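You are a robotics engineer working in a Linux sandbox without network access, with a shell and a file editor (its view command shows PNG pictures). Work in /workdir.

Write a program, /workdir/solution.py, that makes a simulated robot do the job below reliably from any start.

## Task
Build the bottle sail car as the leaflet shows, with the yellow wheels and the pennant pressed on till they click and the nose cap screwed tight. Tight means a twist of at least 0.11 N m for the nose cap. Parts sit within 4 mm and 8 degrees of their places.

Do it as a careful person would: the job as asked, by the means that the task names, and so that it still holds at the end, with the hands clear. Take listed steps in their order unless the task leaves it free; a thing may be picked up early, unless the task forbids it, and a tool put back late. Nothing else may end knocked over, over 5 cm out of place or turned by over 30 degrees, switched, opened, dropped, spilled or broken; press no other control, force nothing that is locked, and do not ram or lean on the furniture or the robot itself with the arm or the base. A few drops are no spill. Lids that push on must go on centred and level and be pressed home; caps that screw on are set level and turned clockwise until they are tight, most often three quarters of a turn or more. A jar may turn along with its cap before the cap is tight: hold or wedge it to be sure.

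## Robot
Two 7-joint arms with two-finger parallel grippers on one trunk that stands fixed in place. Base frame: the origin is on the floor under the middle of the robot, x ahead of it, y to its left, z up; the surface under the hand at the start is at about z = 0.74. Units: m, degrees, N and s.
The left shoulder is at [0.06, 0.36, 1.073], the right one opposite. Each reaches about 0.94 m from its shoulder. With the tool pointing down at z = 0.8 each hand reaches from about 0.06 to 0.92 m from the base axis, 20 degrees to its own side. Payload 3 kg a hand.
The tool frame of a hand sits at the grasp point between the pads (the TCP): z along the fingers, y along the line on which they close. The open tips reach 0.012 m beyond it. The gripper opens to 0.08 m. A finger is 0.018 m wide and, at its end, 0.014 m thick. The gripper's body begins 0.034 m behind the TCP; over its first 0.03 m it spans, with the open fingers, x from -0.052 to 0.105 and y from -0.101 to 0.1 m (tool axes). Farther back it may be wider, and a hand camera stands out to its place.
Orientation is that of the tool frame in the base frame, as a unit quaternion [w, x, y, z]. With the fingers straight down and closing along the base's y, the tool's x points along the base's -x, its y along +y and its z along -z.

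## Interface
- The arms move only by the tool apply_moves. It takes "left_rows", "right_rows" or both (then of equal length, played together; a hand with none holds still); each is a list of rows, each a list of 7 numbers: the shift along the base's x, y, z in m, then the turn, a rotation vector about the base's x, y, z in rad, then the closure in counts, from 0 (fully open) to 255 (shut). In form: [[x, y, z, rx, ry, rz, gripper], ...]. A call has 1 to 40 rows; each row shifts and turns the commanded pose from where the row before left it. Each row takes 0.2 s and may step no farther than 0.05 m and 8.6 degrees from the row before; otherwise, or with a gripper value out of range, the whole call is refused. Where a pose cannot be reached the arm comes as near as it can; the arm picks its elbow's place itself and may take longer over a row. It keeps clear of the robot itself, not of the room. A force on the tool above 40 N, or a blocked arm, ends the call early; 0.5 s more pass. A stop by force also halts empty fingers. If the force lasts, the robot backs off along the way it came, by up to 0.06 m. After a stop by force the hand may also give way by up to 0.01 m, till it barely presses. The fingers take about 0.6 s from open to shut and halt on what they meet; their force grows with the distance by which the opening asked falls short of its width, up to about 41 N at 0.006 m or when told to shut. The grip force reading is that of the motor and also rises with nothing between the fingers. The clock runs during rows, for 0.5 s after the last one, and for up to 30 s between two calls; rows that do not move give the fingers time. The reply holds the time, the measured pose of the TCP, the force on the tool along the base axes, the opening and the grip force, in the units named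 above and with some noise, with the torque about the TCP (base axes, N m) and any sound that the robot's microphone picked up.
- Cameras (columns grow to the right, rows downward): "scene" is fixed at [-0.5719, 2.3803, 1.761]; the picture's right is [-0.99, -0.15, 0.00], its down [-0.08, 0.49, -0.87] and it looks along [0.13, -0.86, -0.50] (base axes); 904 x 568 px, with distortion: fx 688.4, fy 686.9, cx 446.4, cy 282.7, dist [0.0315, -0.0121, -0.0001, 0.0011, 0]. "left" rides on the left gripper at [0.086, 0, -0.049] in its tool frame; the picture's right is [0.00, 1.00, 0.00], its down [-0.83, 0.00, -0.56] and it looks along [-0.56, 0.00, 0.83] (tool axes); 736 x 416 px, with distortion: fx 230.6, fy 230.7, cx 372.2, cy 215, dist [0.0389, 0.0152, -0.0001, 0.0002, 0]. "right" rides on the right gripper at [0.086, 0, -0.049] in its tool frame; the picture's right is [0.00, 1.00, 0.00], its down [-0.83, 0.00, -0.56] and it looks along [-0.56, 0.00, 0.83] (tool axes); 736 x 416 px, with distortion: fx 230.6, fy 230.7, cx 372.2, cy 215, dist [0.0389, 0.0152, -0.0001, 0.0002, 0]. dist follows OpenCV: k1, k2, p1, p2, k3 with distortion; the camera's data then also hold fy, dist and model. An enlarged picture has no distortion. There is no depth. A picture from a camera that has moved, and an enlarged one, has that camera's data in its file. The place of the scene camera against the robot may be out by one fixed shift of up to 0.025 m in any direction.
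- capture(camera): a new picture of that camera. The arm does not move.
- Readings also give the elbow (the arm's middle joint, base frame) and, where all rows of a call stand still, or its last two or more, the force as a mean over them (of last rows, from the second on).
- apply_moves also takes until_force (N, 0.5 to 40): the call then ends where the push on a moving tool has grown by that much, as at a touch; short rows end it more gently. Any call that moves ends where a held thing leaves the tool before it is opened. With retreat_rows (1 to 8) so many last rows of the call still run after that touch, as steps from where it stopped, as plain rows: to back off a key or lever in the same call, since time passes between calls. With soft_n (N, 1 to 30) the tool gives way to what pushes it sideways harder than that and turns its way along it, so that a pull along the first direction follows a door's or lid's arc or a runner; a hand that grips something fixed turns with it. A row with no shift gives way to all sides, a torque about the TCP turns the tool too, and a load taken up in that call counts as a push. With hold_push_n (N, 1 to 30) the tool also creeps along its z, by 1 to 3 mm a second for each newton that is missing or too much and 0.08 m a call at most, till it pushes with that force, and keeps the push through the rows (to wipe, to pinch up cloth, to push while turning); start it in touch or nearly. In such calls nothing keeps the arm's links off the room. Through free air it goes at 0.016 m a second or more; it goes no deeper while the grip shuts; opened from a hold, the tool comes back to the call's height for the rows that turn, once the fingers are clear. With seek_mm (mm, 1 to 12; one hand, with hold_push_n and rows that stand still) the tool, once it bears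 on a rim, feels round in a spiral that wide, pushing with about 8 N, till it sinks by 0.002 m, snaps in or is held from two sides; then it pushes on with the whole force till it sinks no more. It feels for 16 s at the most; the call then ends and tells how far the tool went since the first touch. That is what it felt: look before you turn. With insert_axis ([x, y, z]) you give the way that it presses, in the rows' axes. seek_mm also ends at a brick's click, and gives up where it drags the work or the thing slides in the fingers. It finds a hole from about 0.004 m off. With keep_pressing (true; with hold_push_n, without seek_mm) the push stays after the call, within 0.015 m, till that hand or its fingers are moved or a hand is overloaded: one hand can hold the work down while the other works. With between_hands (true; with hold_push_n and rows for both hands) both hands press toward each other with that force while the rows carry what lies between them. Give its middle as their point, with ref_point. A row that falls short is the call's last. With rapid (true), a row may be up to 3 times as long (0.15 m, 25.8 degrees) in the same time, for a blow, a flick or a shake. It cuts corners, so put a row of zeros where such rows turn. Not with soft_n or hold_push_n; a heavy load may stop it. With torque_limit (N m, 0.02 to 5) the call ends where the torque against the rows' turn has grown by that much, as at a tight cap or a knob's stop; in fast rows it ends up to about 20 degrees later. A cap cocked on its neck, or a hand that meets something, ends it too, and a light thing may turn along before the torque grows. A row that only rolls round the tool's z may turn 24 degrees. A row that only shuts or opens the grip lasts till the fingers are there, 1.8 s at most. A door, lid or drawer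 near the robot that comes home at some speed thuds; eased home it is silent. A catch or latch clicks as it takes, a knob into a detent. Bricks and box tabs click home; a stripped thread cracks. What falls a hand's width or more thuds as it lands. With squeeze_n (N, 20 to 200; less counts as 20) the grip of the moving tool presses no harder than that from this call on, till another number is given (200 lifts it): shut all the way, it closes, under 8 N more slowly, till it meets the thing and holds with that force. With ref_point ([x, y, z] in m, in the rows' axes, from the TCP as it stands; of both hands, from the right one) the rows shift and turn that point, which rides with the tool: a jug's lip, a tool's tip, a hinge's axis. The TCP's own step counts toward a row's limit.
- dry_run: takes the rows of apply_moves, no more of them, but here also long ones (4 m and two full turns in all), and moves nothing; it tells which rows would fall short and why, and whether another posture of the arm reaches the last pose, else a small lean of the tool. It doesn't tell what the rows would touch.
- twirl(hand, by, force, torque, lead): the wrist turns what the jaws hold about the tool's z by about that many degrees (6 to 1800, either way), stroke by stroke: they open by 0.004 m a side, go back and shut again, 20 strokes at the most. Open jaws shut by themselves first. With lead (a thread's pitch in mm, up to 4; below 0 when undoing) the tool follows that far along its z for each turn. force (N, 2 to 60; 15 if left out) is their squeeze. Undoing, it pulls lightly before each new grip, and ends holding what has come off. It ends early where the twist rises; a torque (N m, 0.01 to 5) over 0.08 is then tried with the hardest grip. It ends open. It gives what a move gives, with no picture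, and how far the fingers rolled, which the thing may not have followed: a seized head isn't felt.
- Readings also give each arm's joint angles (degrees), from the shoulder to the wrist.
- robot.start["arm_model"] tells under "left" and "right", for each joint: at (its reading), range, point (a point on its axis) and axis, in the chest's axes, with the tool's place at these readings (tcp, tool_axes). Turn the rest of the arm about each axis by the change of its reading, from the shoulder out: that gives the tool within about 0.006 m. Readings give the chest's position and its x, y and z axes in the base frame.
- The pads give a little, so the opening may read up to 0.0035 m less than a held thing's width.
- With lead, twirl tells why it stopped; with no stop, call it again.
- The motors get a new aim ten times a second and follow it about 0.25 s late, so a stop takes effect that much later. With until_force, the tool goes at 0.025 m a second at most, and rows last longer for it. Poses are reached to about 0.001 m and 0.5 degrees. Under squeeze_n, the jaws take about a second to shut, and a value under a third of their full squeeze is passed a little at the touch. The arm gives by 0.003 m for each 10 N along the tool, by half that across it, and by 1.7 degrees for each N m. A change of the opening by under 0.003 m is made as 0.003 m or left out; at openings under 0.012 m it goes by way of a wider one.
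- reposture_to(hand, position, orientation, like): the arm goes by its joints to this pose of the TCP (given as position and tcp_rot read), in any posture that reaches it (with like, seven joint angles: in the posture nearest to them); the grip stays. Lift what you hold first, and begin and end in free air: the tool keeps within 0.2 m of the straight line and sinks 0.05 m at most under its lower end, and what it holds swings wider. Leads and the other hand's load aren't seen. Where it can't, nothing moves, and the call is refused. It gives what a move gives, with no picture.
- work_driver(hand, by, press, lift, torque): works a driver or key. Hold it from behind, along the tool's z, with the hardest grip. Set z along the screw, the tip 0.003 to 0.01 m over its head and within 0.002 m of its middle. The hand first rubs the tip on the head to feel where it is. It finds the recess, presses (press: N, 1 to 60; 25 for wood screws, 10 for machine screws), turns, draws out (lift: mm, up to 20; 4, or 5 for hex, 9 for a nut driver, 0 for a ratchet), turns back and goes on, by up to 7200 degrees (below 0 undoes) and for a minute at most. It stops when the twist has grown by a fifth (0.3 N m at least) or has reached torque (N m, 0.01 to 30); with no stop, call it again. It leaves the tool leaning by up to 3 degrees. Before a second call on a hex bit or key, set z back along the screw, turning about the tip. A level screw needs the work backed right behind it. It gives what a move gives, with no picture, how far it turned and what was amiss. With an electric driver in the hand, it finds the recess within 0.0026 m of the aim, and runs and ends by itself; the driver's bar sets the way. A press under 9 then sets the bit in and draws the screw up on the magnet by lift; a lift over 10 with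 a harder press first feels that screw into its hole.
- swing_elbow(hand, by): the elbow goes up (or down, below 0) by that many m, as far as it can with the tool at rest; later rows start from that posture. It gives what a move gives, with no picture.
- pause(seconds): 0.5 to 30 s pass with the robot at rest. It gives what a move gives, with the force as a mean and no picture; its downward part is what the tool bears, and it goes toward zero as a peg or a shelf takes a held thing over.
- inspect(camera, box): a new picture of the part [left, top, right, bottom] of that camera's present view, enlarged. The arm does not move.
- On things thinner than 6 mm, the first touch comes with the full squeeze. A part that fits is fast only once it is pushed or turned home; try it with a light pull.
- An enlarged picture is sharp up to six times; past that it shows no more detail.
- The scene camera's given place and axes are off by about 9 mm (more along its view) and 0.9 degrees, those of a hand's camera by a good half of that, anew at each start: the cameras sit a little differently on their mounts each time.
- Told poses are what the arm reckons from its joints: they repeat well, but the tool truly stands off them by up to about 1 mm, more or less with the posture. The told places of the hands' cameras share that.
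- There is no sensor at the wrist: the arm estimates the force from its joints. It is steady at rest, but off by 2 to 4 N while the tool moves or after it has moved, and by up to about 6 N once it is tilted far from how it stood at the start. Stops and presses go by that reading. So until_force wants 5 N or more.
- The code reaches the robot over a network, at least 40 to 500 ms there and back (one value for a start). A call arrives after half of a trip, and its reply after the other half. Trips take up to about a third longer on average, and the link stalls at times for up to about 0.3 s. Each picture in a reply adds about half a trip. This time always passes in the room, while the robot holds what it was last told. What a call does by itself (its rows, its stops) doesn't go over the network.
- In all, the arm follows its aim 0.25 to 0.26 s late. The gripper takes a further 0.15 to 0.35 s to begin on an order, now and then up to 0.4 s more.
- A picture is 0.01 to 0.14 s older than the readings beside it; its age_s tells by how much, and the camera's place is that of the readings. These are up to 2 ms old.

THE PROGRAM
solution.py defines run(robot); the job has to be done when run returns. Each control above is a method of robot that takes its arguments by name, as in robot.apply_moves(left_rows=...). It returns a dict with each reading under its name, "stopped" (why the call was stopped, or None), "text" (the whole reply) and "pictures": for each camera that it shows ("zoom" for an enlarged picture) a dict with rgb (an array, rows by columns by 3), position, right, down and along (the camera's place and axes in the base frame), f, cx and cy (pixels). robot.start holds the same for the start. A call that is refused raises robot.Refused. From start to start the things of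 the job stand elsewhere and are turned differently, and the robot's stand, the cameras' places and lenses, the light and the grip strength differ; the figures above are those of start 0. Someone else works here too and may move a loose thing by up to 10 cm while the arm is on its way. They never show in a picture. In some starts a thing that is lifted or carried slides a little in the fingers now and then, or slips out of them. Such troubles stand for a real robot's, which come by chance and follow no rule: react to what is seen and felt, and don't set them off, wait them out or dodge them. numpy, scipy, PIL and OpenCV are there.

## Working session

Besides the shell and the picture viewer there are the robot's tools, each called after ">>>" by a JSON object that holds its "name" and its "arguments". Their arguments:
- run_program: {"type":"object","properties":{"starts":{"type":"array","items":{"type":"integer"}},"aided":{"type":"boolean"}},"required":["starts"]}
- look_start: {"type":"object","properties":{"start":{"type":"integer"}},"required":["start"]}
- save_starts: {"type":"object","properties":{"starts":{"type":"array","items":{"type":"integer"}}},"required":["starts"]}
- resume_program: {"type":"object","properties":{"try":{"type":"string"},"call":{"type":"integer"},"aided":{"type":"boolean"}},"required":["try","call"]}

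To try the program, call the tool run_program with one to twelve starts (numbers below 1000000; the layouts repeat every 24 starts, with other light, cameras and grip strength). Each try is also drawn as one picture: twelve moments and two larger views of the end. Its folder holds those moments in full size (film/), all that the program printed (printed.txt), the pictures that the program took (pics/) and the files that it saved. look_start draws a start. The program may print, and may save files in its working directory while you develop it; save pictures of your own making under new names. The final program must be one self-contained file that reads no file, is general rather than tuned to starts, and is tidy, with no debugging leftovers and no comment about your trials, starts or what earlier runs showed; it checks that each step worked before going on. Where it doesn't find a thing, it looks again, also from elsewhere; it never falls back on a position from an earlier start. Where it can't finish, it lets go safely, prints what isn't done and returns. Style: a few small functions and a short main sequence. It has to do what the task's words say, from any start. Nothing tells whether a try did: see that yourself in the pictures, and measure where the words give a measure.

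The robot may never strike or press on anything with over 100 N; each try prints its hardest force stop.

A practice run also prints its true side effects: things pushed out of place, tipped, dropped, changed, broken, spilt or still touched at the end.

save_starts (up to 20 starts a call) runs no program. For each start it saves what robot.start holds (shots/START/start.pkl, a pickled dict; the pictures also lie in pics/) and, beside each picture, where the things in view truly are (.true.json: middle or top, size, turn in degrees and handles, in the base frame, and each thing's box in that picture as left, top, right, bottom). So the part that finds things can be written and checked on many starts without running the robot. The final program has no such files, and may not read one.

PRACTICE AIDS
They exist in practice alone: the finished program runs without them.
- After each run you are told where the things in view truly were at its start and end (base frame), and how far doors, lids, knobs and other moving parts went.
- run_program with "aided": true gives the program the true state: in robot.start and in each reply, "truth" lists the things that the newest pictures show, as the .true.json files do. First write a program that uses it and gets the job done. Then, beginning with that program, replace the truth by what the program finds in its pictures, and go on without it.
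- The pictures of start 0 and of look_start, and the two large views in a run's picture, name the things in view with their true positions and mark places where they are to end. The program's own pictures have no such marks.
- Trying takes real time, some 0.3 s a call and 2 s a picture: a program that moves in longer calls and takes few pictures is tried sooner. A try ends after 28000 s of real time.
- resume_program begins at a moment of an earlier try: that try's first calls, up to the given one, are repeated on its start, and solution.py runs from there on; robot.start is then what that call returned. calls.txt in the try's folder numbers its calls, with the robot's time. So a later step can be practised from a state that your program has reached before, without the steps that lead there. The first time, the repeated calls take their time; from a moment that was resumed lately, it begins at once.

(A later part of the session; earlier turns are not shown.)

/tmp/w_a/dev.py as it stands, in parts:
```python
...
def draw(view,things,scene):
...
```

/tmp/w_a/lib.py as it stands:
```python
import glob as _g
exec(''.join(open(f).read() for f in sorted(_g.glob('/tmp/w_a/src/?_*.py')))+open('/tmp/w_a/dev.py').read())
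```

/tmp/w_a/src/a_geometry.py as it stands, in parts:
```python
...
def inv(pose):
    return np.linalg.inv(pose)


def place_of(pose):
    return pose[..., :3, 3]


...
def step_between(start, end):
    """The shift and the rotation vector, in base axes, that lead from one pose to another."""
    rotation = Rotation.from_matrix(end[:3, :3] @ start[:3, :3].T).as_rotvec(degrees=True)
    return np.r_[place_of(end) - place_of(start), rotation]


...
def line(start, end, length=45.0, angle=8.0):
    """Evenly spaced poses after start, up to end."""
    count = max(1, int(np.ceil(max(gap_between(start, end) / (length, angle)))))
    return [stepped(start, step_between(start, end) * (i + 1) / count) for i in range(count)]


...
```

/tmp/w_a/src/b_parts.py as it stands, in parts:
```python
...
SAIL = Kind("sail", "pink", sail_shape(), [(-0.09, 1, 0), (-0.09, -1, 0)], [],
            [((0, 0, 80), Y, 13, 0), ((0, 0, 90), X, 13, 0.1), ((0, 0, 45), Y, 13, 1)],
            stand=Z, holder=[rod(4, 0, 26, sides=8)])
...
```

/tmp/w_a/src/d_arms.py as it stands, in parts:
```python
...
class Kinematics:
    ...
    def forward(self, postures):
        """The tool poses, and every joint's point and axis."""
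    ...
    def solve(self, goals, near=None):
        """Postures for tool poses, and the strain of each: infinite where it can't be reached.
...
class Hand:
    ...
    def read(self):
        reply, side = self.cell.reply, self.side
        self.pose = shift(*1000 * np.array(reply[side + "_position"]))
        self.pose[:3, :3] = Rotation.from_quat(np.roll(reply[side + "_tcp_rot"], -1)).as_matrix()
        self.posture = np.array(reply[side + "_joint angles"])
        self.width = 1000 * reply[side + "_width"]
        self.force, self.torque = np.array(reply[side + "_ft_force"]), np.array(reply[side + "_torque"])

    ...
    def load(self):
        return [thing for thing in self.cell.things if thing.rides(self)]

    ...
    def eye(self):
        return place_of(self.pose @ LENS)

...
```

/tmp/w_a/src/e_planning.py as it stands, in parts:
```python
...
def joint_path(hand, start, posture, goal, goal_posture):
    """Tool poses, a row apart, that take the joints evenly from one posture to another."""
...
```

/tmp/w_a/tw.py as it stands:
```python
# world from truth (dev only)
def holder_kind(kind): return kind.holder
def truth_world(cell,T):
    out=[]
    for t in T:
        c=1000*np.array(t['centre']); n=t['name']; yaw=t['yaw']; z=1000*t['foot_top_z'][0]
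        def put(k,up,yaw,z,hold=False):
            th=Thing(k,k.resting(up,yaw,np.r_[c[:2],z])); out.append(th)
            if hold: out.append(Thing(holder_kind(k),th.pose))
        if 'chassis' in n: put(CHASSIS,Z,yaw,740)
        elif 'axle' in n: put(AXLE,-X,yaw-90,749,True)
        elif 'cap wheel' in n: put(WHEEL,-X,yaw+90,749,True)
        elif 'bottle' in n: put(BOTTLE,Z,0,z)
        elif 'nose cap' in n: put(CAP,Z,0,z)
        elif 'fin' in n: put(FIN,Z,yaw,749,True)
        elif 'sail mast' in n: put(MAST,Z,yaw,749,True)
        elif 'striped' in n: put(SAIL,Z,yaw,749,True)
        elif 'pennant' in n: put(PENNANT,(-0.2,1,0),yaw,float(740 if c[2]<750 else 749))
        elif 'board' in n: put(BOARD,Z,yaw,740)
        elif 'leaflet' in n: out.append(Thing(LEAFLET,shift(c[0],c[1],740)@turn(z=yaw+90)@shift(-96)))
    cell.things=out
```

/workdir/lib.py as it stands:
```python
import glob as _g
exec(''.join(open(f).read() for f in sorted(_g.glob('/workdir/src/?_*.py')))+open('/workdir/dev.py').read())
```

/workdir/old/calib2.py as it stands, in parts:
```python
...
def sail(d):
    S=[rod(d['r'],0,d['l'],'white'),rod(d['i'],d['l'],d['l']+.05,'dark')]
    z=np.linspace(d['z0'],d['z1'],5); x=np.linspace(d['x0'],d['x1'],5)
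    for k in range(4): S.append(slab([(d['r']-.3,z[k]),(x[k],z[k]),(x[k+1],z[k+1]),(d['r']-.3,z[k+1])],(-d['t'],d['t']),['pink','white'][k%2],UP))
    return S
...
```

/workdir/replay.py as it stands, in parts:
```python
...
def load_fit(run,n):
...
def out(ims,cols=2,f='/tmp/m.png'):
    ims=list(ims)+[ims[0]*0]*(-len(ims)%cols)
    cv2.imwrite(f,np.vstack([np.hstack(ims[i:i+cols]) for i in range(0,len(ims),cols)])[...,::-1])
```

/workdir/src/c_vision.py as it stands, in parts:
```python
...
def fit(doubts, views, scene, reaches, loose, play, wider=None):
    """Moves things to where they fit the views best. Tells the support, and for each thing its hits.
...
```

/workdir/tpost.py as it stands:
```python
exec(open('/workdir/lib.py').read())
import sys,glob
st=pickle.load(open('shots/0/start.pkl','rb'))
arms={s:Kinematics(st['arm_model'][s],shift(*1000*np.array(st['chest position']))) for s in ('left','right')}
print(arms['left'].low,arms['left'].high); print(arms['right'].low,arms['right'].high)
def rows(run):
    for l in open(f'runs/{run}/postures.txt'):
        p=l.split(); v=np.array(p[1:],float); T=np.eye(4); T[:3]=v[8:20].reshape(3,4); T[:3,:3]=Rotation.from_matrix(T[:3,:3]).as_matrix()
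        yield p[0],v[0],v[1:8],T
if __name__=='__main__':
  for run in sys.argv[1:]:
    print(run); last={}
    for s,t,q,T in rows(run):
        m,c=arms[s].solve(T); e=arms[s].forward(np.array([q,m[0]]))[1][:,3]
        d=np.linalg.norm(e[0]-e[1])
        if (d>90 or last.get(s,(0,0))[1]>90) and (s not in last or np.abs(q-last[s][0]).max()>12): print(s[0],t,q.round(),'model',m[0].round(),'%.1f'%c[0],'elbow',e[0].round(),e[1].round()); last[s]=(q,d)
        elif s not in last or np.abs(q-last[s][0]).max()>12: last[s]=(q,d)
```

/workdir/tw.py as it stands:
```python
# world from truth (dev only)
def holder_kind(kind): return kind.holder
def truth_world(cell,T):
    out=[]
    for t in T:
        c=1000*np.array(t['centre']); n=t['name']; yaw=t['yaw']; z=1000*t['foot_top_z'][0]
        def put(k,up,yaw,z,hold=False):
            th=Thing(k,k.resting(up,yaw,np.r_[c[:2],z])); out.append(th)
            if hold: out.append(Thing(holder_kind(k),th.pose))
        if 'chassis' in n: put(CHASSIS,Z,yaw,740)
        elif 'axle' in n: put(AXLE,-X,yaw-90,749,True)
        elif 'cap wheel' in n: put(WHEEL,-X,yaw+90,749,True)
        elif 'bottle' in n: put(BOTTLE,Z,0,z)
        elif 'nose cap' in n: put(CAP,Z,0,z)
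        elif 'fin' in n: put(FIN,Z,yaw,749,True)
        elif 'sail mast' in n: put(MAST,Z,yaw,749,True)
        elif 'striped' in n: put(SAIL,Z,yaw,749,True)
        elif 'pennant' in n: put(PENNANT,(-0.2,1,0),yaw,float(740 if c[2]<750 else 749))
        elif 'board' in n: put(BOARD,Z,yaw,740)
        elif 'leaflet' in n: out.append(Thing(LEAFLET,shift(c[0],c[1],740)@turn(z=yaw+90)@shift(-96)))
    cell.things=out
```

View /tmp/m.png

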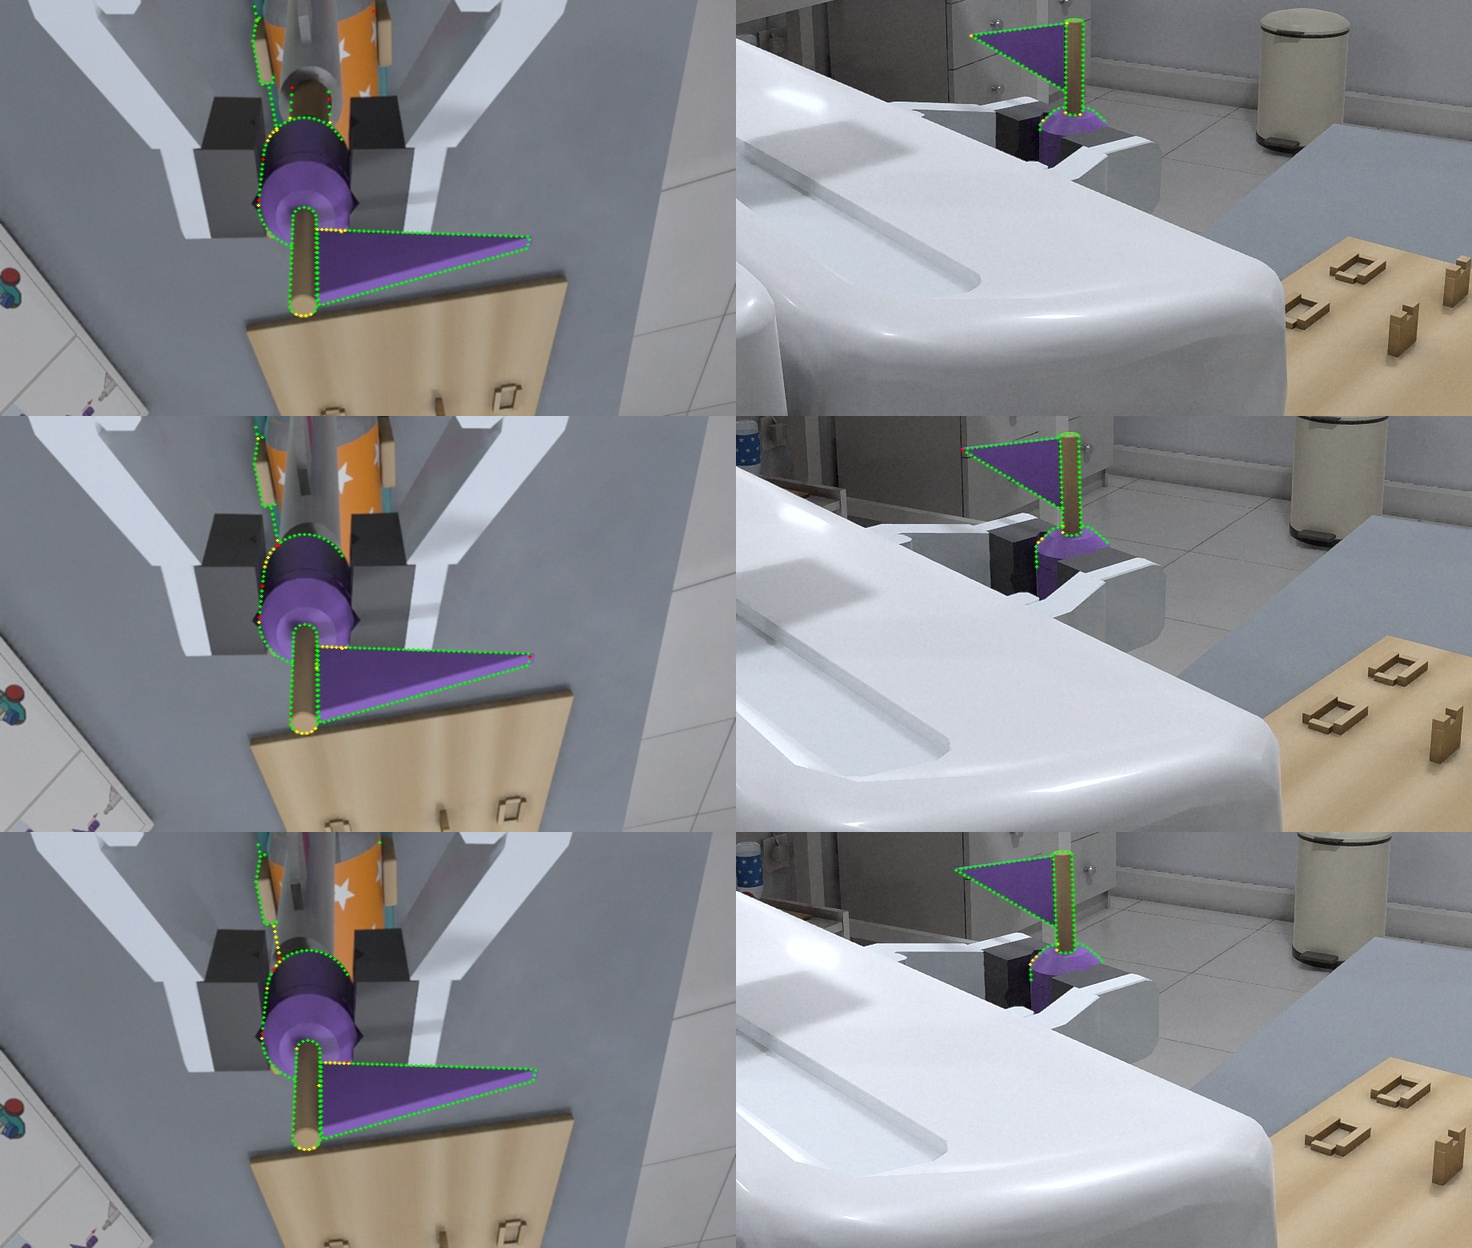

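```bash
cd /workdir; cat > /tmp/x.py <<'E'
exec(open('/workdir/replay.py').read())
run='026_start126'; ims=[]
for n in (115,118,121,122,123,125,128):
    T,D,V,a=load_fit(run,n); sail=[t for t in T if t.kind is SAIL][0]; before=sail.pose
    fit.quiet=True
    s,h=fit({sail:(sail.pose,np.array([1,1,1,.5,.5,15]))},V,T,(2,5,12),a[1],a[2])
    print(n,step_between(before,sail.pose),h[0].mean().round(2),len(h[0]))
    ims.append(cv2.resize(draw(V[-1],[sail],T),None,fx=.66,fy=.66))
out(ims,3)
E
OMP_NUM_THREADS=1 python /tmp/x.py; awk '$2>1020 && $2<1140 && $1=="right"' runs/026_start126/postures.txt | awk '{printf "%s p %s %s %s z %.2f %.2f %.2f x %.2f %.2f %.2f\n",$2,$13,$17,$21,$12,$16,$20,$10,$14,$18}' | head -40; grep "fit#129" runs/026_start126/log.txt | cut -c1-100
```

```text
115 [-0.   0.1 -0.3 -0.3 -0.1 -0.2] 0.76 122
118 [ 1.4 -0.1  0.5  0.6  0.5  0.9] 0.59 193
121 [ 0.4 -0.7 -0.6  0.4  0.2  5.9] 0.79 34
122 [ 1.   0.5  0.8  0.6  0.2 11.5] 0.95 38
123 [ 0.5 -0.2  0.4  0.5  0.1 11.7] 0.95 62
125 [ 0.5  0.2  1.   0.6 -0.2 12.7] 0.88 33
128 [-0.8 -0.1  0.5  0.1  0.2 18.5] 0.54 200
1028.0 p 683.0 -26.9 918.3 z -0.00 0.00 -1.00 x 0.00 -1.00 -0.00
1033.1 p 682.6 -27.1 916.7 z -0.00 0.01 -1.00 x 0.00 -1.00 -0.01
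1034.6 p 682.6 -27.8 962.1 z -0.00 0.01 -1.00 x 0.00 -1.00 -0.01
1044.1 p 440.4 -380.0 1079.4 z 0.16 0.06 -0.98 x -0.92 -0.34 -0.17
1047.4 p 440.4 -379.9 1079.4 z 0.16 0.06 -0.98 x -0.92 -0.34 -0.17
1052.6 p 737.0 -203.3 809.0 z -0.01 -0.01 -1.00 x -0.85 0.53 0.00
1053.9 p 736.2 -204.4 784.7 z 0.00 -0.01 -1.00 x -0.85 0.53 -0.01
1055.6 p 735.4 -204.5 764.4 z 0.00 0.00 -1.00 x -0.85 0.53 -0.00
1056.8 p 735.5 -204.5 764.4 z 0.00 0.00 -1.00 x -0.85 0.53 -0.00
1058.4 p 735.2 -204.1 804.4 z 0.00 0.00 -1.00 x -0.85 0.53 -0.00
1064.8 p 685.1 -34.9 969.3 z -0.15 0.99 0.00 x 0.00 -0.00 1.00
1072.3 p 686.2 -34.5 957.7 z -0.16 0.99 0.02 x 0.02 -0.02 1.00
1076.2 p 686.5 -35.8 949.0 z -0.16 0.99 0.02 x 0.01 -0.02 1.00
1078.7 p 686.6 -34.6 942.9 z -0.15 0.99 0.02 x 0.01 -0.02 1.00
1081.1 p 686.5 -34.6 942.6 z -0.15 0.99 0.02 x 0.01 -0.02 1.00
1082.6 p 692.6 -79.3 941.9 z -0.15 0.99 0.02 x 0.01 -0.02 1.00
1088.6 p 692.5 -79.0 941.9 z -0.15 0.99 0.02 x 0.01 -0.02 1.00
1096.9 p 686.0 -28.2 991.3 z -0.02 0.02 -1.00 x -0.94 -0.33 0.01
1099.6 p 686.0 -28.2 991.4 z -0.02 0.02 -1.00 x -0.94 -0.33 0.01
1103.1 p 687.9 -29.4 991.9 z -0.02 0.02 -1.00 x -0.97 0.25 0.03
1104.8 p 687.0 -28.5 966.4 z -0.03 0.02 -1.00 x -0.97 0.25 0.04
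1106.4 p 686.4 -28.1 947.2 z -0.03 0.02 -1.00 x -0.96 0.26 0.04
1107.6 p 686.4 -28.0 947.3 z -0.03 0.02 -1.00 x -0.96 0.26 0.04
1109.1 p 686.1 -28.2 987.2 z -0.03 0.02 -1.00 x -0.96 0.26 0.04
1114.6 p 686.1 -27.7 972.7 z -0.04 0.02 -1.00 x -0.35 -0.94 -0.00
1122.0 p 686.0 -27.9 961.7 z -0.03 0.02 -1.00 x -0.35 -0.94 -0.01
1125.7 p 686.3 -28.9 953.2 z -0.03 0.02 -1.00 x -0.35 -0.94 -0.01
1128.0 p 686.3 -28.6 947.5 z -0.03 0.03 -1.00 x -0.33 -0.94 -0.02
1130.8 p 686.3 -28.2 946.2 z -0.03 0.03 -1.00 x -0.33 -0.94 -0.02
1132.0 p 686.9 -28.0 945.9 z -0.03 0.03 -1.00 x -0.33 -0.94 -0.02
1133.1 p 686.6 -28.0 944.9 z -0.02 0.04 -1.00 x -0.33 -0.94 -0.03
1134.3 p 686.9 -27.6 943.0 z -0.02 0.04 -1.00 x -0.33 -0.94 -0.03
1135.5 p 686.5 -28.5 944.7 z -0.02 0.04 -1.00 x -0.33 -0.94 -0.03
1137.0 p 686.3 -28.5 944.9 z -0.02 0.03 -1.00 x -0.33 -0.94 -0.02
1138.6 p 687.3 -29.6 987.7 z -0.02 0.04 -1.00 x -0.33 -0.94 -0.03
1157.2   fit#129 (4.3s) chassis 0.84/117 d=[-1.   0.6  0.   1.1  1.9 -2.4] axle 0.98/56 d=[ 4.   1.7
```

View /tmp/m.png

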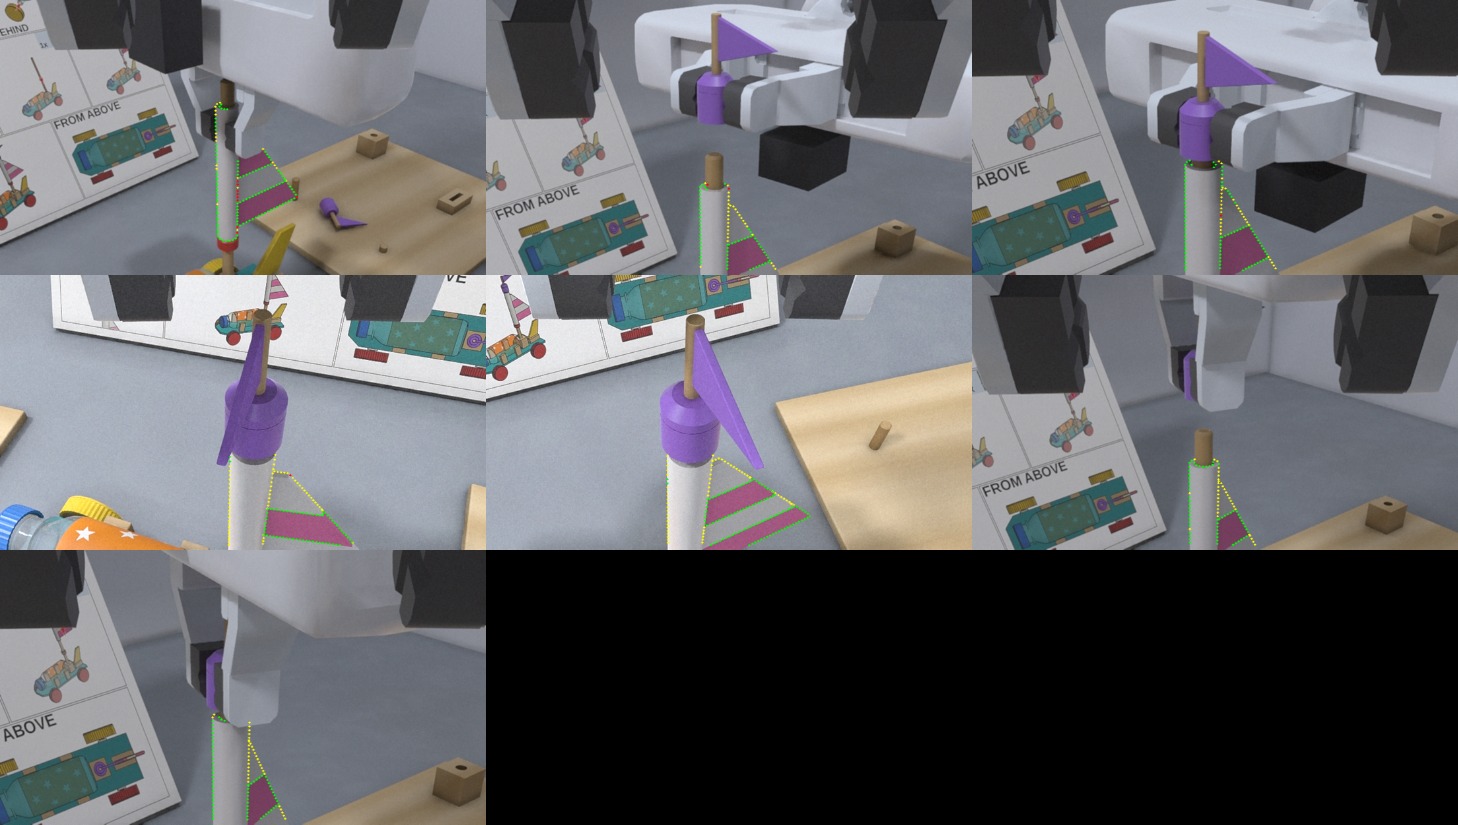

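```bash
cd /workdir; cat tw.py | head -50; python - <<'E'
import json,glob
for s in (0,1,2,3):
    d=json.load(open(glob.glob(f'/workdir/shots/{s}/pics/*scene.true.json')[0]))
    for t in d if isinstance(d,list) else d['things']:
        if 'bottle' in t['name'] or 'cap' in t['name']: print(s,{k:v for k,v in t.items() if k!='box'})
E
grep -h stands runs/026*/log.txt | sed 's/np.float64//g' | cut -c1-90; grep -h " screw " runs/026_start128/log.txt | sed -n '1,12p;50,60p' | cut -c1-130
```

```text
# world from truth (dev only)
def holder_kind(kind): return kind.holder
def truth_world(cell,T):
    out=[]
    for t in T:
        c=1000*np.array(t['centre']); n=t['name']; yaw=t['yaw']; z=1000*t['foot_top_z'][0]
        def put(k,up,yaw,z,hold=False):
            th=Thing(k,k.resting(up,yaw,np.r_[c[:2],z])); out.append(th)
            if hold: out.append(Thing(holder_kind(k),th.pose))
        if 'chassis' in n: put(CHASSIS,Z,yaw,740)
        elif 'axle' in n: put(AXLE,-X,yaw-90,749,True)
        elif 'cap wheel' in n: put(WHEEL,-X,yaw+90,749,True)
        elif 'bottle' in n: put(BOTTLE,Z,0,z)
        elif 'nose cap' in n: put(CAP,Z,0,z)
        elif 'fin' in n: put(FIN,Z,yaw,749,True)
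        elif 'sail mast' in n: put(MAST,Z,yaw,749,True)
        elif 'striped' in n: put(SAIL,Z,yaw,749,True)
        elif 'pennant' in n: put(PENNANT,(-0.2,1,0),yaw,float(740 if c[2]<750 else 749))
        elif 'board' in n: put(BOARD,Z,yaw,740)
        elif 'leaflet' in n: out.append(Thing(LEAFLET,shift(c[0],c[1],740)@turn(z=yaw+90)@shift(-96)))
    cell.things=out
0 {'name': 'body bottle', 'centre': [0.915, 0.446, 0.802], 'size': [0.044, 0.044, 0.125], 'yaw': -50.0, 'tilt': 0, 'foot_top_z': [0.74, 0.865]}
0 {'name': 'cap wheel', 'centre': [0.697, 0.488, 0.77], 'size': [0.042, 0.042, 0.012], 'yaw': -99.0, 'tilt': 90, 'foot_top_z': [0.747, 0.792]}
0 {'name': 'cap wheel', 'centre': [0.685, 0.414, 0.77], 'size': [0.042, 0.042, 0.012], 'yaw': -99.0, 'tilt': 90, 'foot_top_z': [0.747, 0.792]}
0 {'name': 'nose cap', 'centre': [0.662, 0.55, 0.753], 'size': [0.032, 0.032, 0.013], 'yaw': -45.0, 'tilt': 25, 'foot_top_z': [0.737, 0.768]}
1 {'name': 'body bottle', 'centre': [0.547, 0.1, 0.802], 'size': [0.044, 0.044, 0.125], 'yaw': -83.0, 'tilt': 0, 'foot_top_z': [0.74, 0.865]}
1 {'name': 'cap wheel', 'centre': [0.81, 0.34, 0.77], 'size': [0.042, 0.042, 0.012], 'yaw': -98.0, 'tilt': 90, 'foot_top_z': [0.747, 0.792]}
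1 {'name': 'cap wheel', 'centre': [0.799, 0.266, 0.77], 'size': [0.042, 0.042, 0.012], 'yaw': -98.0, 'tilt': 90, 'foot_top_z': [0.747, 0.792]}
1 {'name': 'nose cap', 'centre': [0.555, 0.021, 0.746], 'size': [0.032, 0.032, 0.013], 'yaw': 124.0, 'tilt': 0, 'foot_top_z': [0.74, 0.753]}
2 {'name': 'body bottle', 'centre': [0.588, 0.315, 0.811], 'size': [0.044, 0.044, 0.125], 'yaw': 161.0, 'tilt': 0, 'foot_top_z': [0.749, 0.874]}
2 {'name': 'cap wheel', 'centre': [0.774, 0.428, 0.77], 'size': [0.042, 0.042, 0.012], 'yaw': -103.0, 'tilt': 90, 'foot_top_z': [0.747, 0.792]}
2 {'name': 'cap wheel', 'centre': [0.757, 0.355, 0.77], 'size': [0.042, 0.042, 0.012], 'yaw': -103.0, 'tilt': 90, 'foot_top_z': [0.747, 0.792]}
2 {'name': 'nose cap', 'centre': [0.572, 0.081, 0.746], 'size': [0.032, 0.032, 0.013], 'yaw': 82.0, 'tilt': 0, 'foot_top_z': [0.74, 0.753]}
3 {'name': 'body bottle', 'centre': [0.646, 0.278, 0.802], 'size': [0.044, 0.044, 0.125], 'yaw': 60.0, 'tilt': 0, 'foot_top_z': [0.74, 0.865]}
3 {'name': 'cap wheel', 'centre': [0.903, 0.346, 0.77], 'size': [0.042, 0.042, 0.012], 'yaw': -95.0, 'tilt': 90, 'foot_top_z': [0.747, 0.792]}
3 {'name': 'cap wheel', 'centre': [0.896, 0.271, 0.77], 'size': [0.042, 0.042, 0.012], 'yaw': -95.0, 'tilt': 90, 'foot_top_z': [0.747, 0.792]}
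3 {'name': 'nose cap', 'centre': [0.744, 0.169, 0.755], 'size': [0.032, 0.032, 0.013], 'yaw': -158.0, 'tilt': 0, 'foot_top_z': [0.749, 0.762]}
1017.8 stands ((-0.05131950408000838), (0.8574491215532956)) [0.9 0.2]
1072.1 stands ((-0.10300143041756829), (0.10962028441274191)) [0.2 0.2]
1133.5 stands ((0.3951786929182389), (0.35930218096776095)) [0.5 0.4]
1229.4 stands ((3.0049603798433724), (1.2335904115759118)) [3.2 0.6]
 727.4 stands ((0.8756176426245474), (0.4910338972805219)) [1.  0.4]
 809.5 cap stands ((5.981001250740671), (0.22938035545118984))
 915.4 stands ((-0.1375132248443042), (0.859980100554491)) [0.9 0.1]
 968.0 stands ((0.7620683690973037), (1.1041929618733484)) [1.3 0.4]
1028.0 stands ((0.31917496110696203), (0.6663549710957771)) [0.7 0.9]
1128.0 stands ((2.2366770661411035), (1.5600786464515515)) [2.7 1.1]
1000.3 stands ((-0.1292806959021391), (0.6991739275307502)) [0.7 0.2]
1085.5 cap stands ((5.091222747204795), (1.1729704188249028))
1257.2 stands ((-0.06891952242253037), (0.11095008905667667)) [0.2 0.4]
1314.7 stands ((-0.02537475134907165), (0.37711199931636774)) [0.4 0.4]
1378.7 stands ((0.3388077270385443), (0.5608712980301056)) [0.7 0.5]
1089.3 screw 0 4.0 twist 0.004 own -0.405 F 2.422139978418167 -5.692568460155187 [ 2.9  1.7 25.1] 
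1090.7 screw 0 8.0 twist -0.030 own -0.361 F 2.1996784196570105 -5.731424931248542 [ 2.9  1.6 25.4] 
1092.0 screw 0 12.0 twist -0.036 own -0.352 F 2.9541427232291193 -5.8429398837143705 [ 3.2  1.5 25. ] 
1093.4 screw 0 16.0 twist 0.016 own -0.402 F 3.4048268356840814 -5.673478898555691 [ 3.   1.5 24.9] 
1094.8 screw 0 20.0 twist 0.000 own -0.375 F 3.563588830253556 -5.865736673773192 [ 3.1  1.  24.9] 
1096.1 screw 0 24.0 twist -0.033 own -0.387 F 3.82094497854315 -5.8152050979989935 [ 3.6  0.7 24.9] 
1097.4 screw 0 28.0 twist -0.067 own -0.359 F 3.2635233310295515 -5.581883970399269 [ 3.4  0.7 24.9] 
1098.8 screw 0 32.0 twist -0.040 own -0.328 F 3.2723216699609803 -5.48575135107361 [ 3.1  0.2 25. ] 
1100.1 screw 0 36.0 twist -0.009 own -0.306 F 3.2719139020398424 -6.744068382386338 [ 3.2 -0.1 24.8] 
1101.5 screw 0 40.0 twist 0.009 own -0.251 F 3.3985049580147484 -5.614556751771203 [ 3.  -0.4 25. ] 
1110.0 screw 1 4.0 twist -0.060 own -0.397 F -1.5803563213194618 -0.5155352958552814 [ 2.3  1.7 24.4] 
1111.4 screw 1 8.0 twist -0.096 own -0.406 F -2.422147441851984 -0.28550616535992684 [ 2.4  1.2 24.6] 
1183.1 screw 4 40.0 twist -0.059 own -0.287 F -2.7733053995868717 -0.19499635301900442 [ 4.  -0.4 24.2] 
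1191.4 screw 5 4.0 twist -0.043 own -0.428 F -0.9584046469042713 -0.7462343108111821 [ 3.   2.1 25. ] 
1192.7 screw 5 8.0 twist -0.081 own -0.424 F -1.6674284851742838 -0.2892133938192525 [ 3.   1.7 25. ] 
1194.1 screw 5 12.0 twist 0.001 own -0.317 F -1.4713103666819107 -0.8908372760038997 [ 3.1  1.4 25.1] 
1195.5 screw 5 16.0 twist 0.016 own -0.411 F -0.8353602411393273 -0.7226145214762679 [ 3.2  1.3 25. ] 
1196.8 screw 5 20.0 twist 0.163 own -0.421 F -1.2083463382752142 -0.7565255334792492 [ 3.3  1.2 25. ] 
1198.2 screw 5 24.0 twist 0.123 own -0.397 F -2.219598443966416 0.0012307671972305023 [ 3.1  0.7 24.8] 
1199.6 screw 5 28.0 twist 0.181 own -0.410 F -1.6425704652083224 -0.7275599805666411 [ 3.2  0.6 24.7] 
```

```bash
cd /workdir; sed -n 81,140p dev.py | cut -c1-260; cat mk.py; cat > /tmp/x.py <<'E'
exec(open('/workdir/tpost.py').read().split("if __name__")[0])
class H: pass
def sim(arm,q,path,w,pull,target):
    q=q.copy(); W=np.diag(1/np.array(w,float))
    for g in path:
        for it in range(2):
            T,P,A=arm.forward(q[None]); T,P,A=T[0],P[0],A[0]
            e=np.r_[(place_of(g)-place_of(T))/300,Rotation.from_matrix(g[:3,:3]@T[:3,:3].T).as_rotvec()]
            J=np.c_[np.cross(A,place_of(T)-P)/300,A].T
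            B=W@J.T@np.linalg.inv(J@W@J.T+1e-4*np.eye(6))
            z=np.radians(target-q)*pull
            q+=np.degrees(z+B@(e-J@z))
    return q
pairs=[]
for run in ('026_start125','026_start126','026_start128'):
    last={}
    for s,t,q,T in rows(run):
        if s in last and np.abs(q-last[s][0]).max()>25:
            h=H(); h.arm=arms[s]; q0,T0=last[s]; m=arms[s].solve(T)[0][0]
            path=joint_path(h,T0,q0,T,m); path=[p for a,b in zip([T0]+path,path) for p in line(a,b,20,4)]
            pairs.append((s,q0,path,q,m,t))
        last[s]=(q,T)
pairs=pairs[::2]
print(len(pairs))
def ev(w,pull,target):
    E=[]
    for s,q0,path,q,m,t in pairs:
        p=sim(arms[s],q0,path,w,np.array(pull),np.array(target,float)); e=arms[s].forward(np.array([p,q]))[1][:,3]; E.append(np.linalg.norm(e[0]-e[1]))
    print(w,pull,target,np.percentile(E,[25,50,75,90,100]).round())
E=[np.linalg.norm(np.subtract(*arms[s].forward(np.array([m,q]))[1][:,3])) for s,q0,path,q,m,t in pairs]; print('model',np.percentile(E,[25,50,75,90,100]).round())
mid=(arms['left'].low+arms['left'].high)/2
ev([1]*7,0,mid); ev([1]*7,0.005,mid); ev([1]*7,0.02,mid); ev([1]*7,0.01,[10,-8,5,135,1,50,15]);ev([3,3,2,2,1,1,1],0,mid)
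E
OMP_NUM_THREADS=1 python /tmp/x.py
```

```text
def quiet(name):
    f=globals()[name]
    def g(*a,**k):
        fit.quiet=True; t=time.process_time(); real=name=='recognise' and 'Fake' not in globals() and _CELL[0]
        if real:
            _N[0]+=1; rec=dict(things=[(t.kind.name,t.pose) for t in a[0].things],cand=[t.kind.name for t in a[1]],place=a[2],table=(a[0].table,a[0].table_half),play=np.max([h.play for h in a[0].hands],axis=0),own=len(a[3])); _V[:]=a[3]
        try: r=f(*a,**k)
        finally: fit.quiet=False
        if real:
            pickle.dump(dict(rec,views=[vdict(v) for v in _V]),open(f'rec{_N[0]:03d}.pkl','wb'))
            if _CELL[0].reply['t']>330 or not r or r.vague: cv2.imwrite(f'fit{_N[0]:03d}.jpg',np.hstack([draw(v,[r] if r else [],a[0].things) for v in _V[:2]])[...,::-1])
        if name=='recognise' and _CELL[0]: log('  recognise#%d'%_N[0],a[1][0].kind.colour,a[2].round(),'->',r and (r.kind.name,r.middle.round().tolist(),r.pose[2,:3].round(2).tolist(),round(heading(r.pose[:3,0])),'vague'*bool(r.vague)),'%.1fs'%(time.process_ti
        elif name!='recognise' and not r: log('  GONE',a[1].kind.name)
        return r
    globals()[name]=g
quiet('recognise'); quiet('still_there')
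def state(h,tag=''): log(tag,h.side,place_of(h.pose),'w%.1f'%h.width,'F',h.force,'M',h.cell.reply[h.side+'_torque'])
def save(cell,name):
    idx=lambda c: None if c is None else c.side if isinstance(c,Hand) else cell.things.index(c)
    d=dict(things=[(t.kind.name,t.offset,idx(t.carrier),{k:v for k,v in t.__dict__.items() if k not in ('kind','offset','carrier')}) for t in cell.things],reply={k:v for k,v in cell.reply.items() if k not in('pictures','text','arm_model','truth')},hands=[(h.cl
    pickle.dump(d,open(f'/tmp/fs/{cell.robot.n}_{name}.pkl' if 'Fake' in globals() else f'state_{name}.pkl','wb'))
    log('SAVED',name,'t=%.2f'%cell.reply['t'])
def resume(cell):
    if 'STATE' in globals(): restore(cell,STATE); cell.ready=True
def restore(cell,blob):
    d=pickle.loads(base64.b64decode(blob))
    cell.things=[Thing(KINDS[n] if n in KINDS else holder_kind(KINDS[n.replace(' holder','')]),o) for n,o,c,e in d['things']]
    for t,(n,o,c,e) in zip(cell.things,d['things']):
        t.carrier=None if c is None else getattr(cell,c) if isinstance(c,str) else cell.things[c]; t.__dict__.update(e)
    for h,(c,m,g) in zip(cell.hands,d['hands']): h.closure,h.mount,h.gains=c,m,g
    cell.lost=[]
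    for h in cell.hands: h.play=TRUED
    for t in cell.things: t.vague=getattr(t,'vague',False)
    if 'built' in d: cell.built={k:cell.things[v] for k,v in d['built'].items()}; cell.table,cell.table_half=d['table']
def peek(cell,pose):
    if 'Fake' in globals(): return
    _N[0]+=1; vs=[h.view(place_of(pose),35) for h in cell.hands]; log('  peek#%d'%_N[0])
    cv2.imwrite(f'fit{_N[0]:03d}.jpg',np.hstack([draw(v,[],[]) for v in vs])[...,::-1])
# mk.py [final | exp.py [state.pkl]]
import sys,glob,base64
src=''.join(open(f).read() for f in sorted(glob.glob('src/?_*.py')))
if sys.argv[1:2]!=['final']:
    src+=open('dev.py').read()
    if len(sys.argv)>2: src+='\nSTATE=%r\n'%base64.b64encode(open(sys.argv[2],'rb').read())
    if len(sys.argv)>1: src+=open(sys.argv[1]).read()
open('solution.py','w').write(src)
[-164.  -99. -164.   30. -164.  -33. -209.] [164.  99. 164. 174. 164. 179. 119.]
[-164.  -99. -164.   30. -164.  -33. -209.] [164.  99. 164. 174. 164. 179. 119.]
139
model [ 14.  31.  64.  91. 172.]
[1, 1, 1, 1, 1, 1, 1] 0 [  0.   0.   0. 102.   0.  73. -45.] [  1.   3.   9.  17. 237.]
[1, 1, 1, 1, 1, 1, 1] 0.005 [  0.   0.   0. 102.   0.  73. -45.] [  4.  11.  20.  39. 249.]
[1, 1, 1, 1, 1, 1, 1] 0.02 [  0.   0.   0. 102.   0.  73. -45.] [  8.  19.  45.  70. 136.]
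[1, 1, 1, 1, 1, 1, 1] 0.01 [10, -8, 5, 135, 1, 50, 15] [  5.  14.  30.  57. 105.]
[3, 3, 2, 2, 1, 1, 1] 0 [  0.   0.   0. 102.   0.  73. -45.] [  5.  12.  20.  35. 251.]
```

```bash
cd /workdir; cat fake.py | cut -c1-240; cat t9.py | cut -c1-260; cat ed.py
```

```text
# kinematic stand-in for the robot (dev only)
exec(open('/workdir/lib.py').read())
import truths
class Fake:
    class Refused(Exception): pass
    def __init__(s,n):
        s.start=pickle.load(open(f'/workdir/shots/{n}/start.pkl','rb')); s.r={k:v for k,v in s.start.items() if k!='arm_model'}; s.cell=None; s.calls=0
    def dry_run(s,**k): return dict(text='')
    def apply_moves(s,**k):
        s.calls+=1
        for h in s.cell.hands:
            rows=k.get(h.side+'_rows')
            if not rows: continue
            T,q=h.pose,h.posture; assert len(rows)<=40
            for r in rows:
                assert np.linalg.norm(r[:3])<=.05 and np.linalg.norm(r[3:6])<=np.radians(8.6),r
                T=stepped(T,np.array(r[:6])/np.repeat([1e-3,np.pi/180],3))
                q,st=h.arm.solve(T,q); q=q[0]
                if np.isinf(st[0]) and not getattr(s,'warned',0): print('   fake: near limit',h.side,q,'t',round(s.r['t']))
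                s.warned=np.isinf(st[0]); s.trace.append((T,q))
            s.r=dict(s.r); s.r['t']+=0.2*len(rows)+0.8
            s.r[h.side+'_position']=list(place_of(T)/1000); s.r[h.side+'_tcp_rot']=list(np.roll(Rotation.from_matrix(T[:3,:3]).as_quat(),1)); s.r[h.side+'_joint angles']=list(q)
            w=80*(1-rows[-1][6]/255); s.r[h.side+'_width']=(max(w,getattr(h,'expect',0)) if rows[-1][6]==255 else w)/1000
        return s.r
# [DROP=p] [SEED=k] [FROM=name] t9.py N... : whole job on the kinematic fake, with collision check and mock drops
import sys,time,traceback
exec(open('fake.py').read()); exec(open('tw.py').read())
VERB=os.environ.get('V'); DROP=float(os.environ.get('DROP',0)); FROM=os.environ.get('FROM')
def log(*a):
    if VERB and not str(a[0]).startswith(('push','screw','    ')): print('%6.1f'%(_CELL[0].reply['t'] if _CELL[0] else 0),*a,flush=True)
    elif a[0] in('nudge','plan_meeting','plan_rest','DROP','lower'): print('    -',*a[:3],flush=True)
_c0=Cell.__init__
def ci(s,robot): _c0(s,robot); robot.cell=s
Cell.__init__=ci
Hand.view=lambda s,*a,**k: None
fit=lambda d,*a,**k:(1,[np.ones(20)]*len(d))
os.makedirs('/tmp/fs',exist_ok=True)
def resume(cell):
    if FROM:
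        b=open(FROM if '/' in FROM else f'/tmp/fs/{cell.robot.n}_{FROM}.pkl','rb').read(); restore(cell,base64.b64encode(b)); cell.ready=True
        cell.robot.r=cell.reply=pickle.loads(b)['reply']
        for h in cell.hands: h.read()
def get_bearings(cell):
    truth_world(cell,truths.load(cell.robot.n)); cell.lost=[]; cell.built={'chassis':cell.all(CHASSIS)[0]}
    for h in cell.hands: h.play=TRUED
    xs=np.vstack([t.corners for t in cell.things]); cell.table_half=725; cell.table=shift(min(xs[:,0].min()-5,470),np.clip(0,xs[:,1].max()-700,xs[:,1].min()+700))
def survey(cell,kit=None):
    for h in cell.hands: park(h)
    for t in list(cell.lost):
        t.pose=settled(cell,t,swung(t.pose,max(t.kind.stops+t.kind.falls,key=lambda u:unit(u)@t.pose[2,:3]),Z)); cell.note(t)
def study(cell,thing): thing.vague=False
_g=grasp
def grasp(plan,thing):
    plan.hand.expect=plan.width-1
    return _g(plan,thing)
_pn=plan_nudge
def plan_nudge(cell,thing):
    p=_pn(cell,thing)
    if p.hand: p.hand.expect=0; cell.robot.nudge=thing,p
    return p
_take=take
def take(plan,thing):
    had=thing.carrier is plan.hand; r=_take(plan,thing); cell=plan.hand.cell; rng=cell.robot.rng
    if r and not had and rng.random()<DROP and cell.robot.drops[thing]<2 and (thing is not cell.car or len(cell.built)==1):
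        cell.robot.drops[thing]+=1; c=thing.middle; cell.lose(thing); ups=thing.kind.stops+thing.kind.falls
        if thing.kind is PENNANT: ups=ups[:2]
        others=np.vstack([t.skin for t in cell.things])
        for k in range(500):
            pose=turn(z=rng.uniform(0,360))@swung(np.eye(4),ups[rng.integers(len(ups))],Z)@shift(*-thing.kind.middle)
            thing.pose=settled(cell,thing,shift(*c[:2]+rng.normal(0,25+k/3,2))@pose)
            if footing(cell,thing.skin,others)>2.5: break
        log('DROP',thing.kind.name,(thing.middle.round().tolist(),thing.pose[2,:3].round(1).tolist())); plan.hand.expect=0
        raise Trouble('slipped')
    return r
_am=Fake.apply_moves
def clash(s,h,poses):
    c=s.cell; nud=getattr(s,'nudge',None); room=Room(h,max(h.width,0),h.other,ignore=[nud[0]] if nud else []); worst=(0,'')
    for T,q in poses:
        g=room.at(T,q)
        if g<min(-1.3,worst[0]): worst=g,'hand'
        for t in h.load:
            P=T@inv(h.pose)@t.pose; pts=moved(P,t.kind.skin); g=(pts[:,2]-c.floor(pts,-2)).min()
            if g<min(-2.5,worst[0]): worst=g,t.kind.name+' floor'
            for o in c.things:
                if o in h.load or o in c.built.values() or 'holder' in o.kind.name or o.kind is BOARD or np.linalg.norm(o.middle-moved(P,t.kind.middle))>o.kind.radius+t.kind.radius: continue
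                g=min(sol.distance(moved(inv(o.pose),pts)).min() for sol in o.kind.shape)
                if g<min(-1,worst[0]): worst=g,t.kind.name+' '+o.kind.name
    if worst[1]: print('   CLASH %s %s %.1f t=%.0f in'%(h.side,worst[1],worst[0],s.r['t']),[f.name for f in traceback.extract_stack() if f.name not in('g','am','follow','go','_c','call','_a','ask','clash','<module>','run','persist','fill')][-4:],flush=True)
def am(s,**k):
    c=s.cell; s.trace=[]
    r=dict(_am(s,**k)); r['text']=''; r.pop('heard',0); r['stopped']=None
    for h in c.hands:
        if h.side+'_rows' in k:
            if not ('until_force' in k and traceback.extract_stack()[-9].name=='lower' or any(f.name in('lower','push') for f in traceback.extract_stack())): clash(s,h,s.trace[::2]+s.trace[-1:])
            T=s.trace[-1][0]
            if getattr(s,'nudge',None) and gap_between(T,s.nudge[1].end)[0]<1: t,p=s.nudge; t.pose=shift(*(place_of(p.end)-place_of(p.start))*46/55)@t.pose; s.done=True
            elif getattr(s,'done',0): s.nudge=None; s.done=False
            for t in h.load:
                if t.carrier is h and t.kind in (WHEEL,PENNANT):
                    for n,seat in SEATS.items():
                        if seat.kind is t.kind and n not in c.built and seat.base in c.built and np.linalg.norm(place_of(T@t.offset)-place_of(c.seat_pose(seat)))<1.6: r['heard']='snap'
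            if 'torque_limit' in k:
                s.turned=getattr(s,'turned',0)+5
                if s.turned>100: r['right_torque']=list(-0.3*c.seat_pose(SEATS['cap'])[:3,2])
    s.r=r
    return r
Fake.apply_moves=am
for n in map(int,sys.argv[1:]):
    r=Fake(n); r.n=n; r.rng=np.random.default_rng([n,int(os.environ.get('SEED',0))]); r.drops=collections.Counter(); t=time.time(); print('== layout',n,flush=True)
    try: run(r)
    except Exception: traceback.print_exc()
    print('   built',len(r.cell.built)-1,'sim %.0f s, calls %d, cpu %.0f s'%(r.r['t'],r.calls,time.time()-t),flush=True)
def sub(f,a,b,n=1):
    import glob
    f=glob.glob(f'/workdir/src/{f}_*.py')[0] if len(f)==1 else f
    s=open(f).read(); assert s.count(a)>=1,(f,a); open(f,'w').write(s.replace(a,b) if n==0 else s.replace(a,b,n))
def cut(f,a,b,new):
    """replace from start of a up to start of b (b None: to the end)"""
    import glob
    f=glob.glob(f'/workdir/src/{f}_*.py')[0] if len(f)==1 else f
    s=open(f).read(); i=s.index(a); j=len(s) if b is None else s.index(b,i+1); open(f,'w').write(s[:i]+new+s[j:])
```

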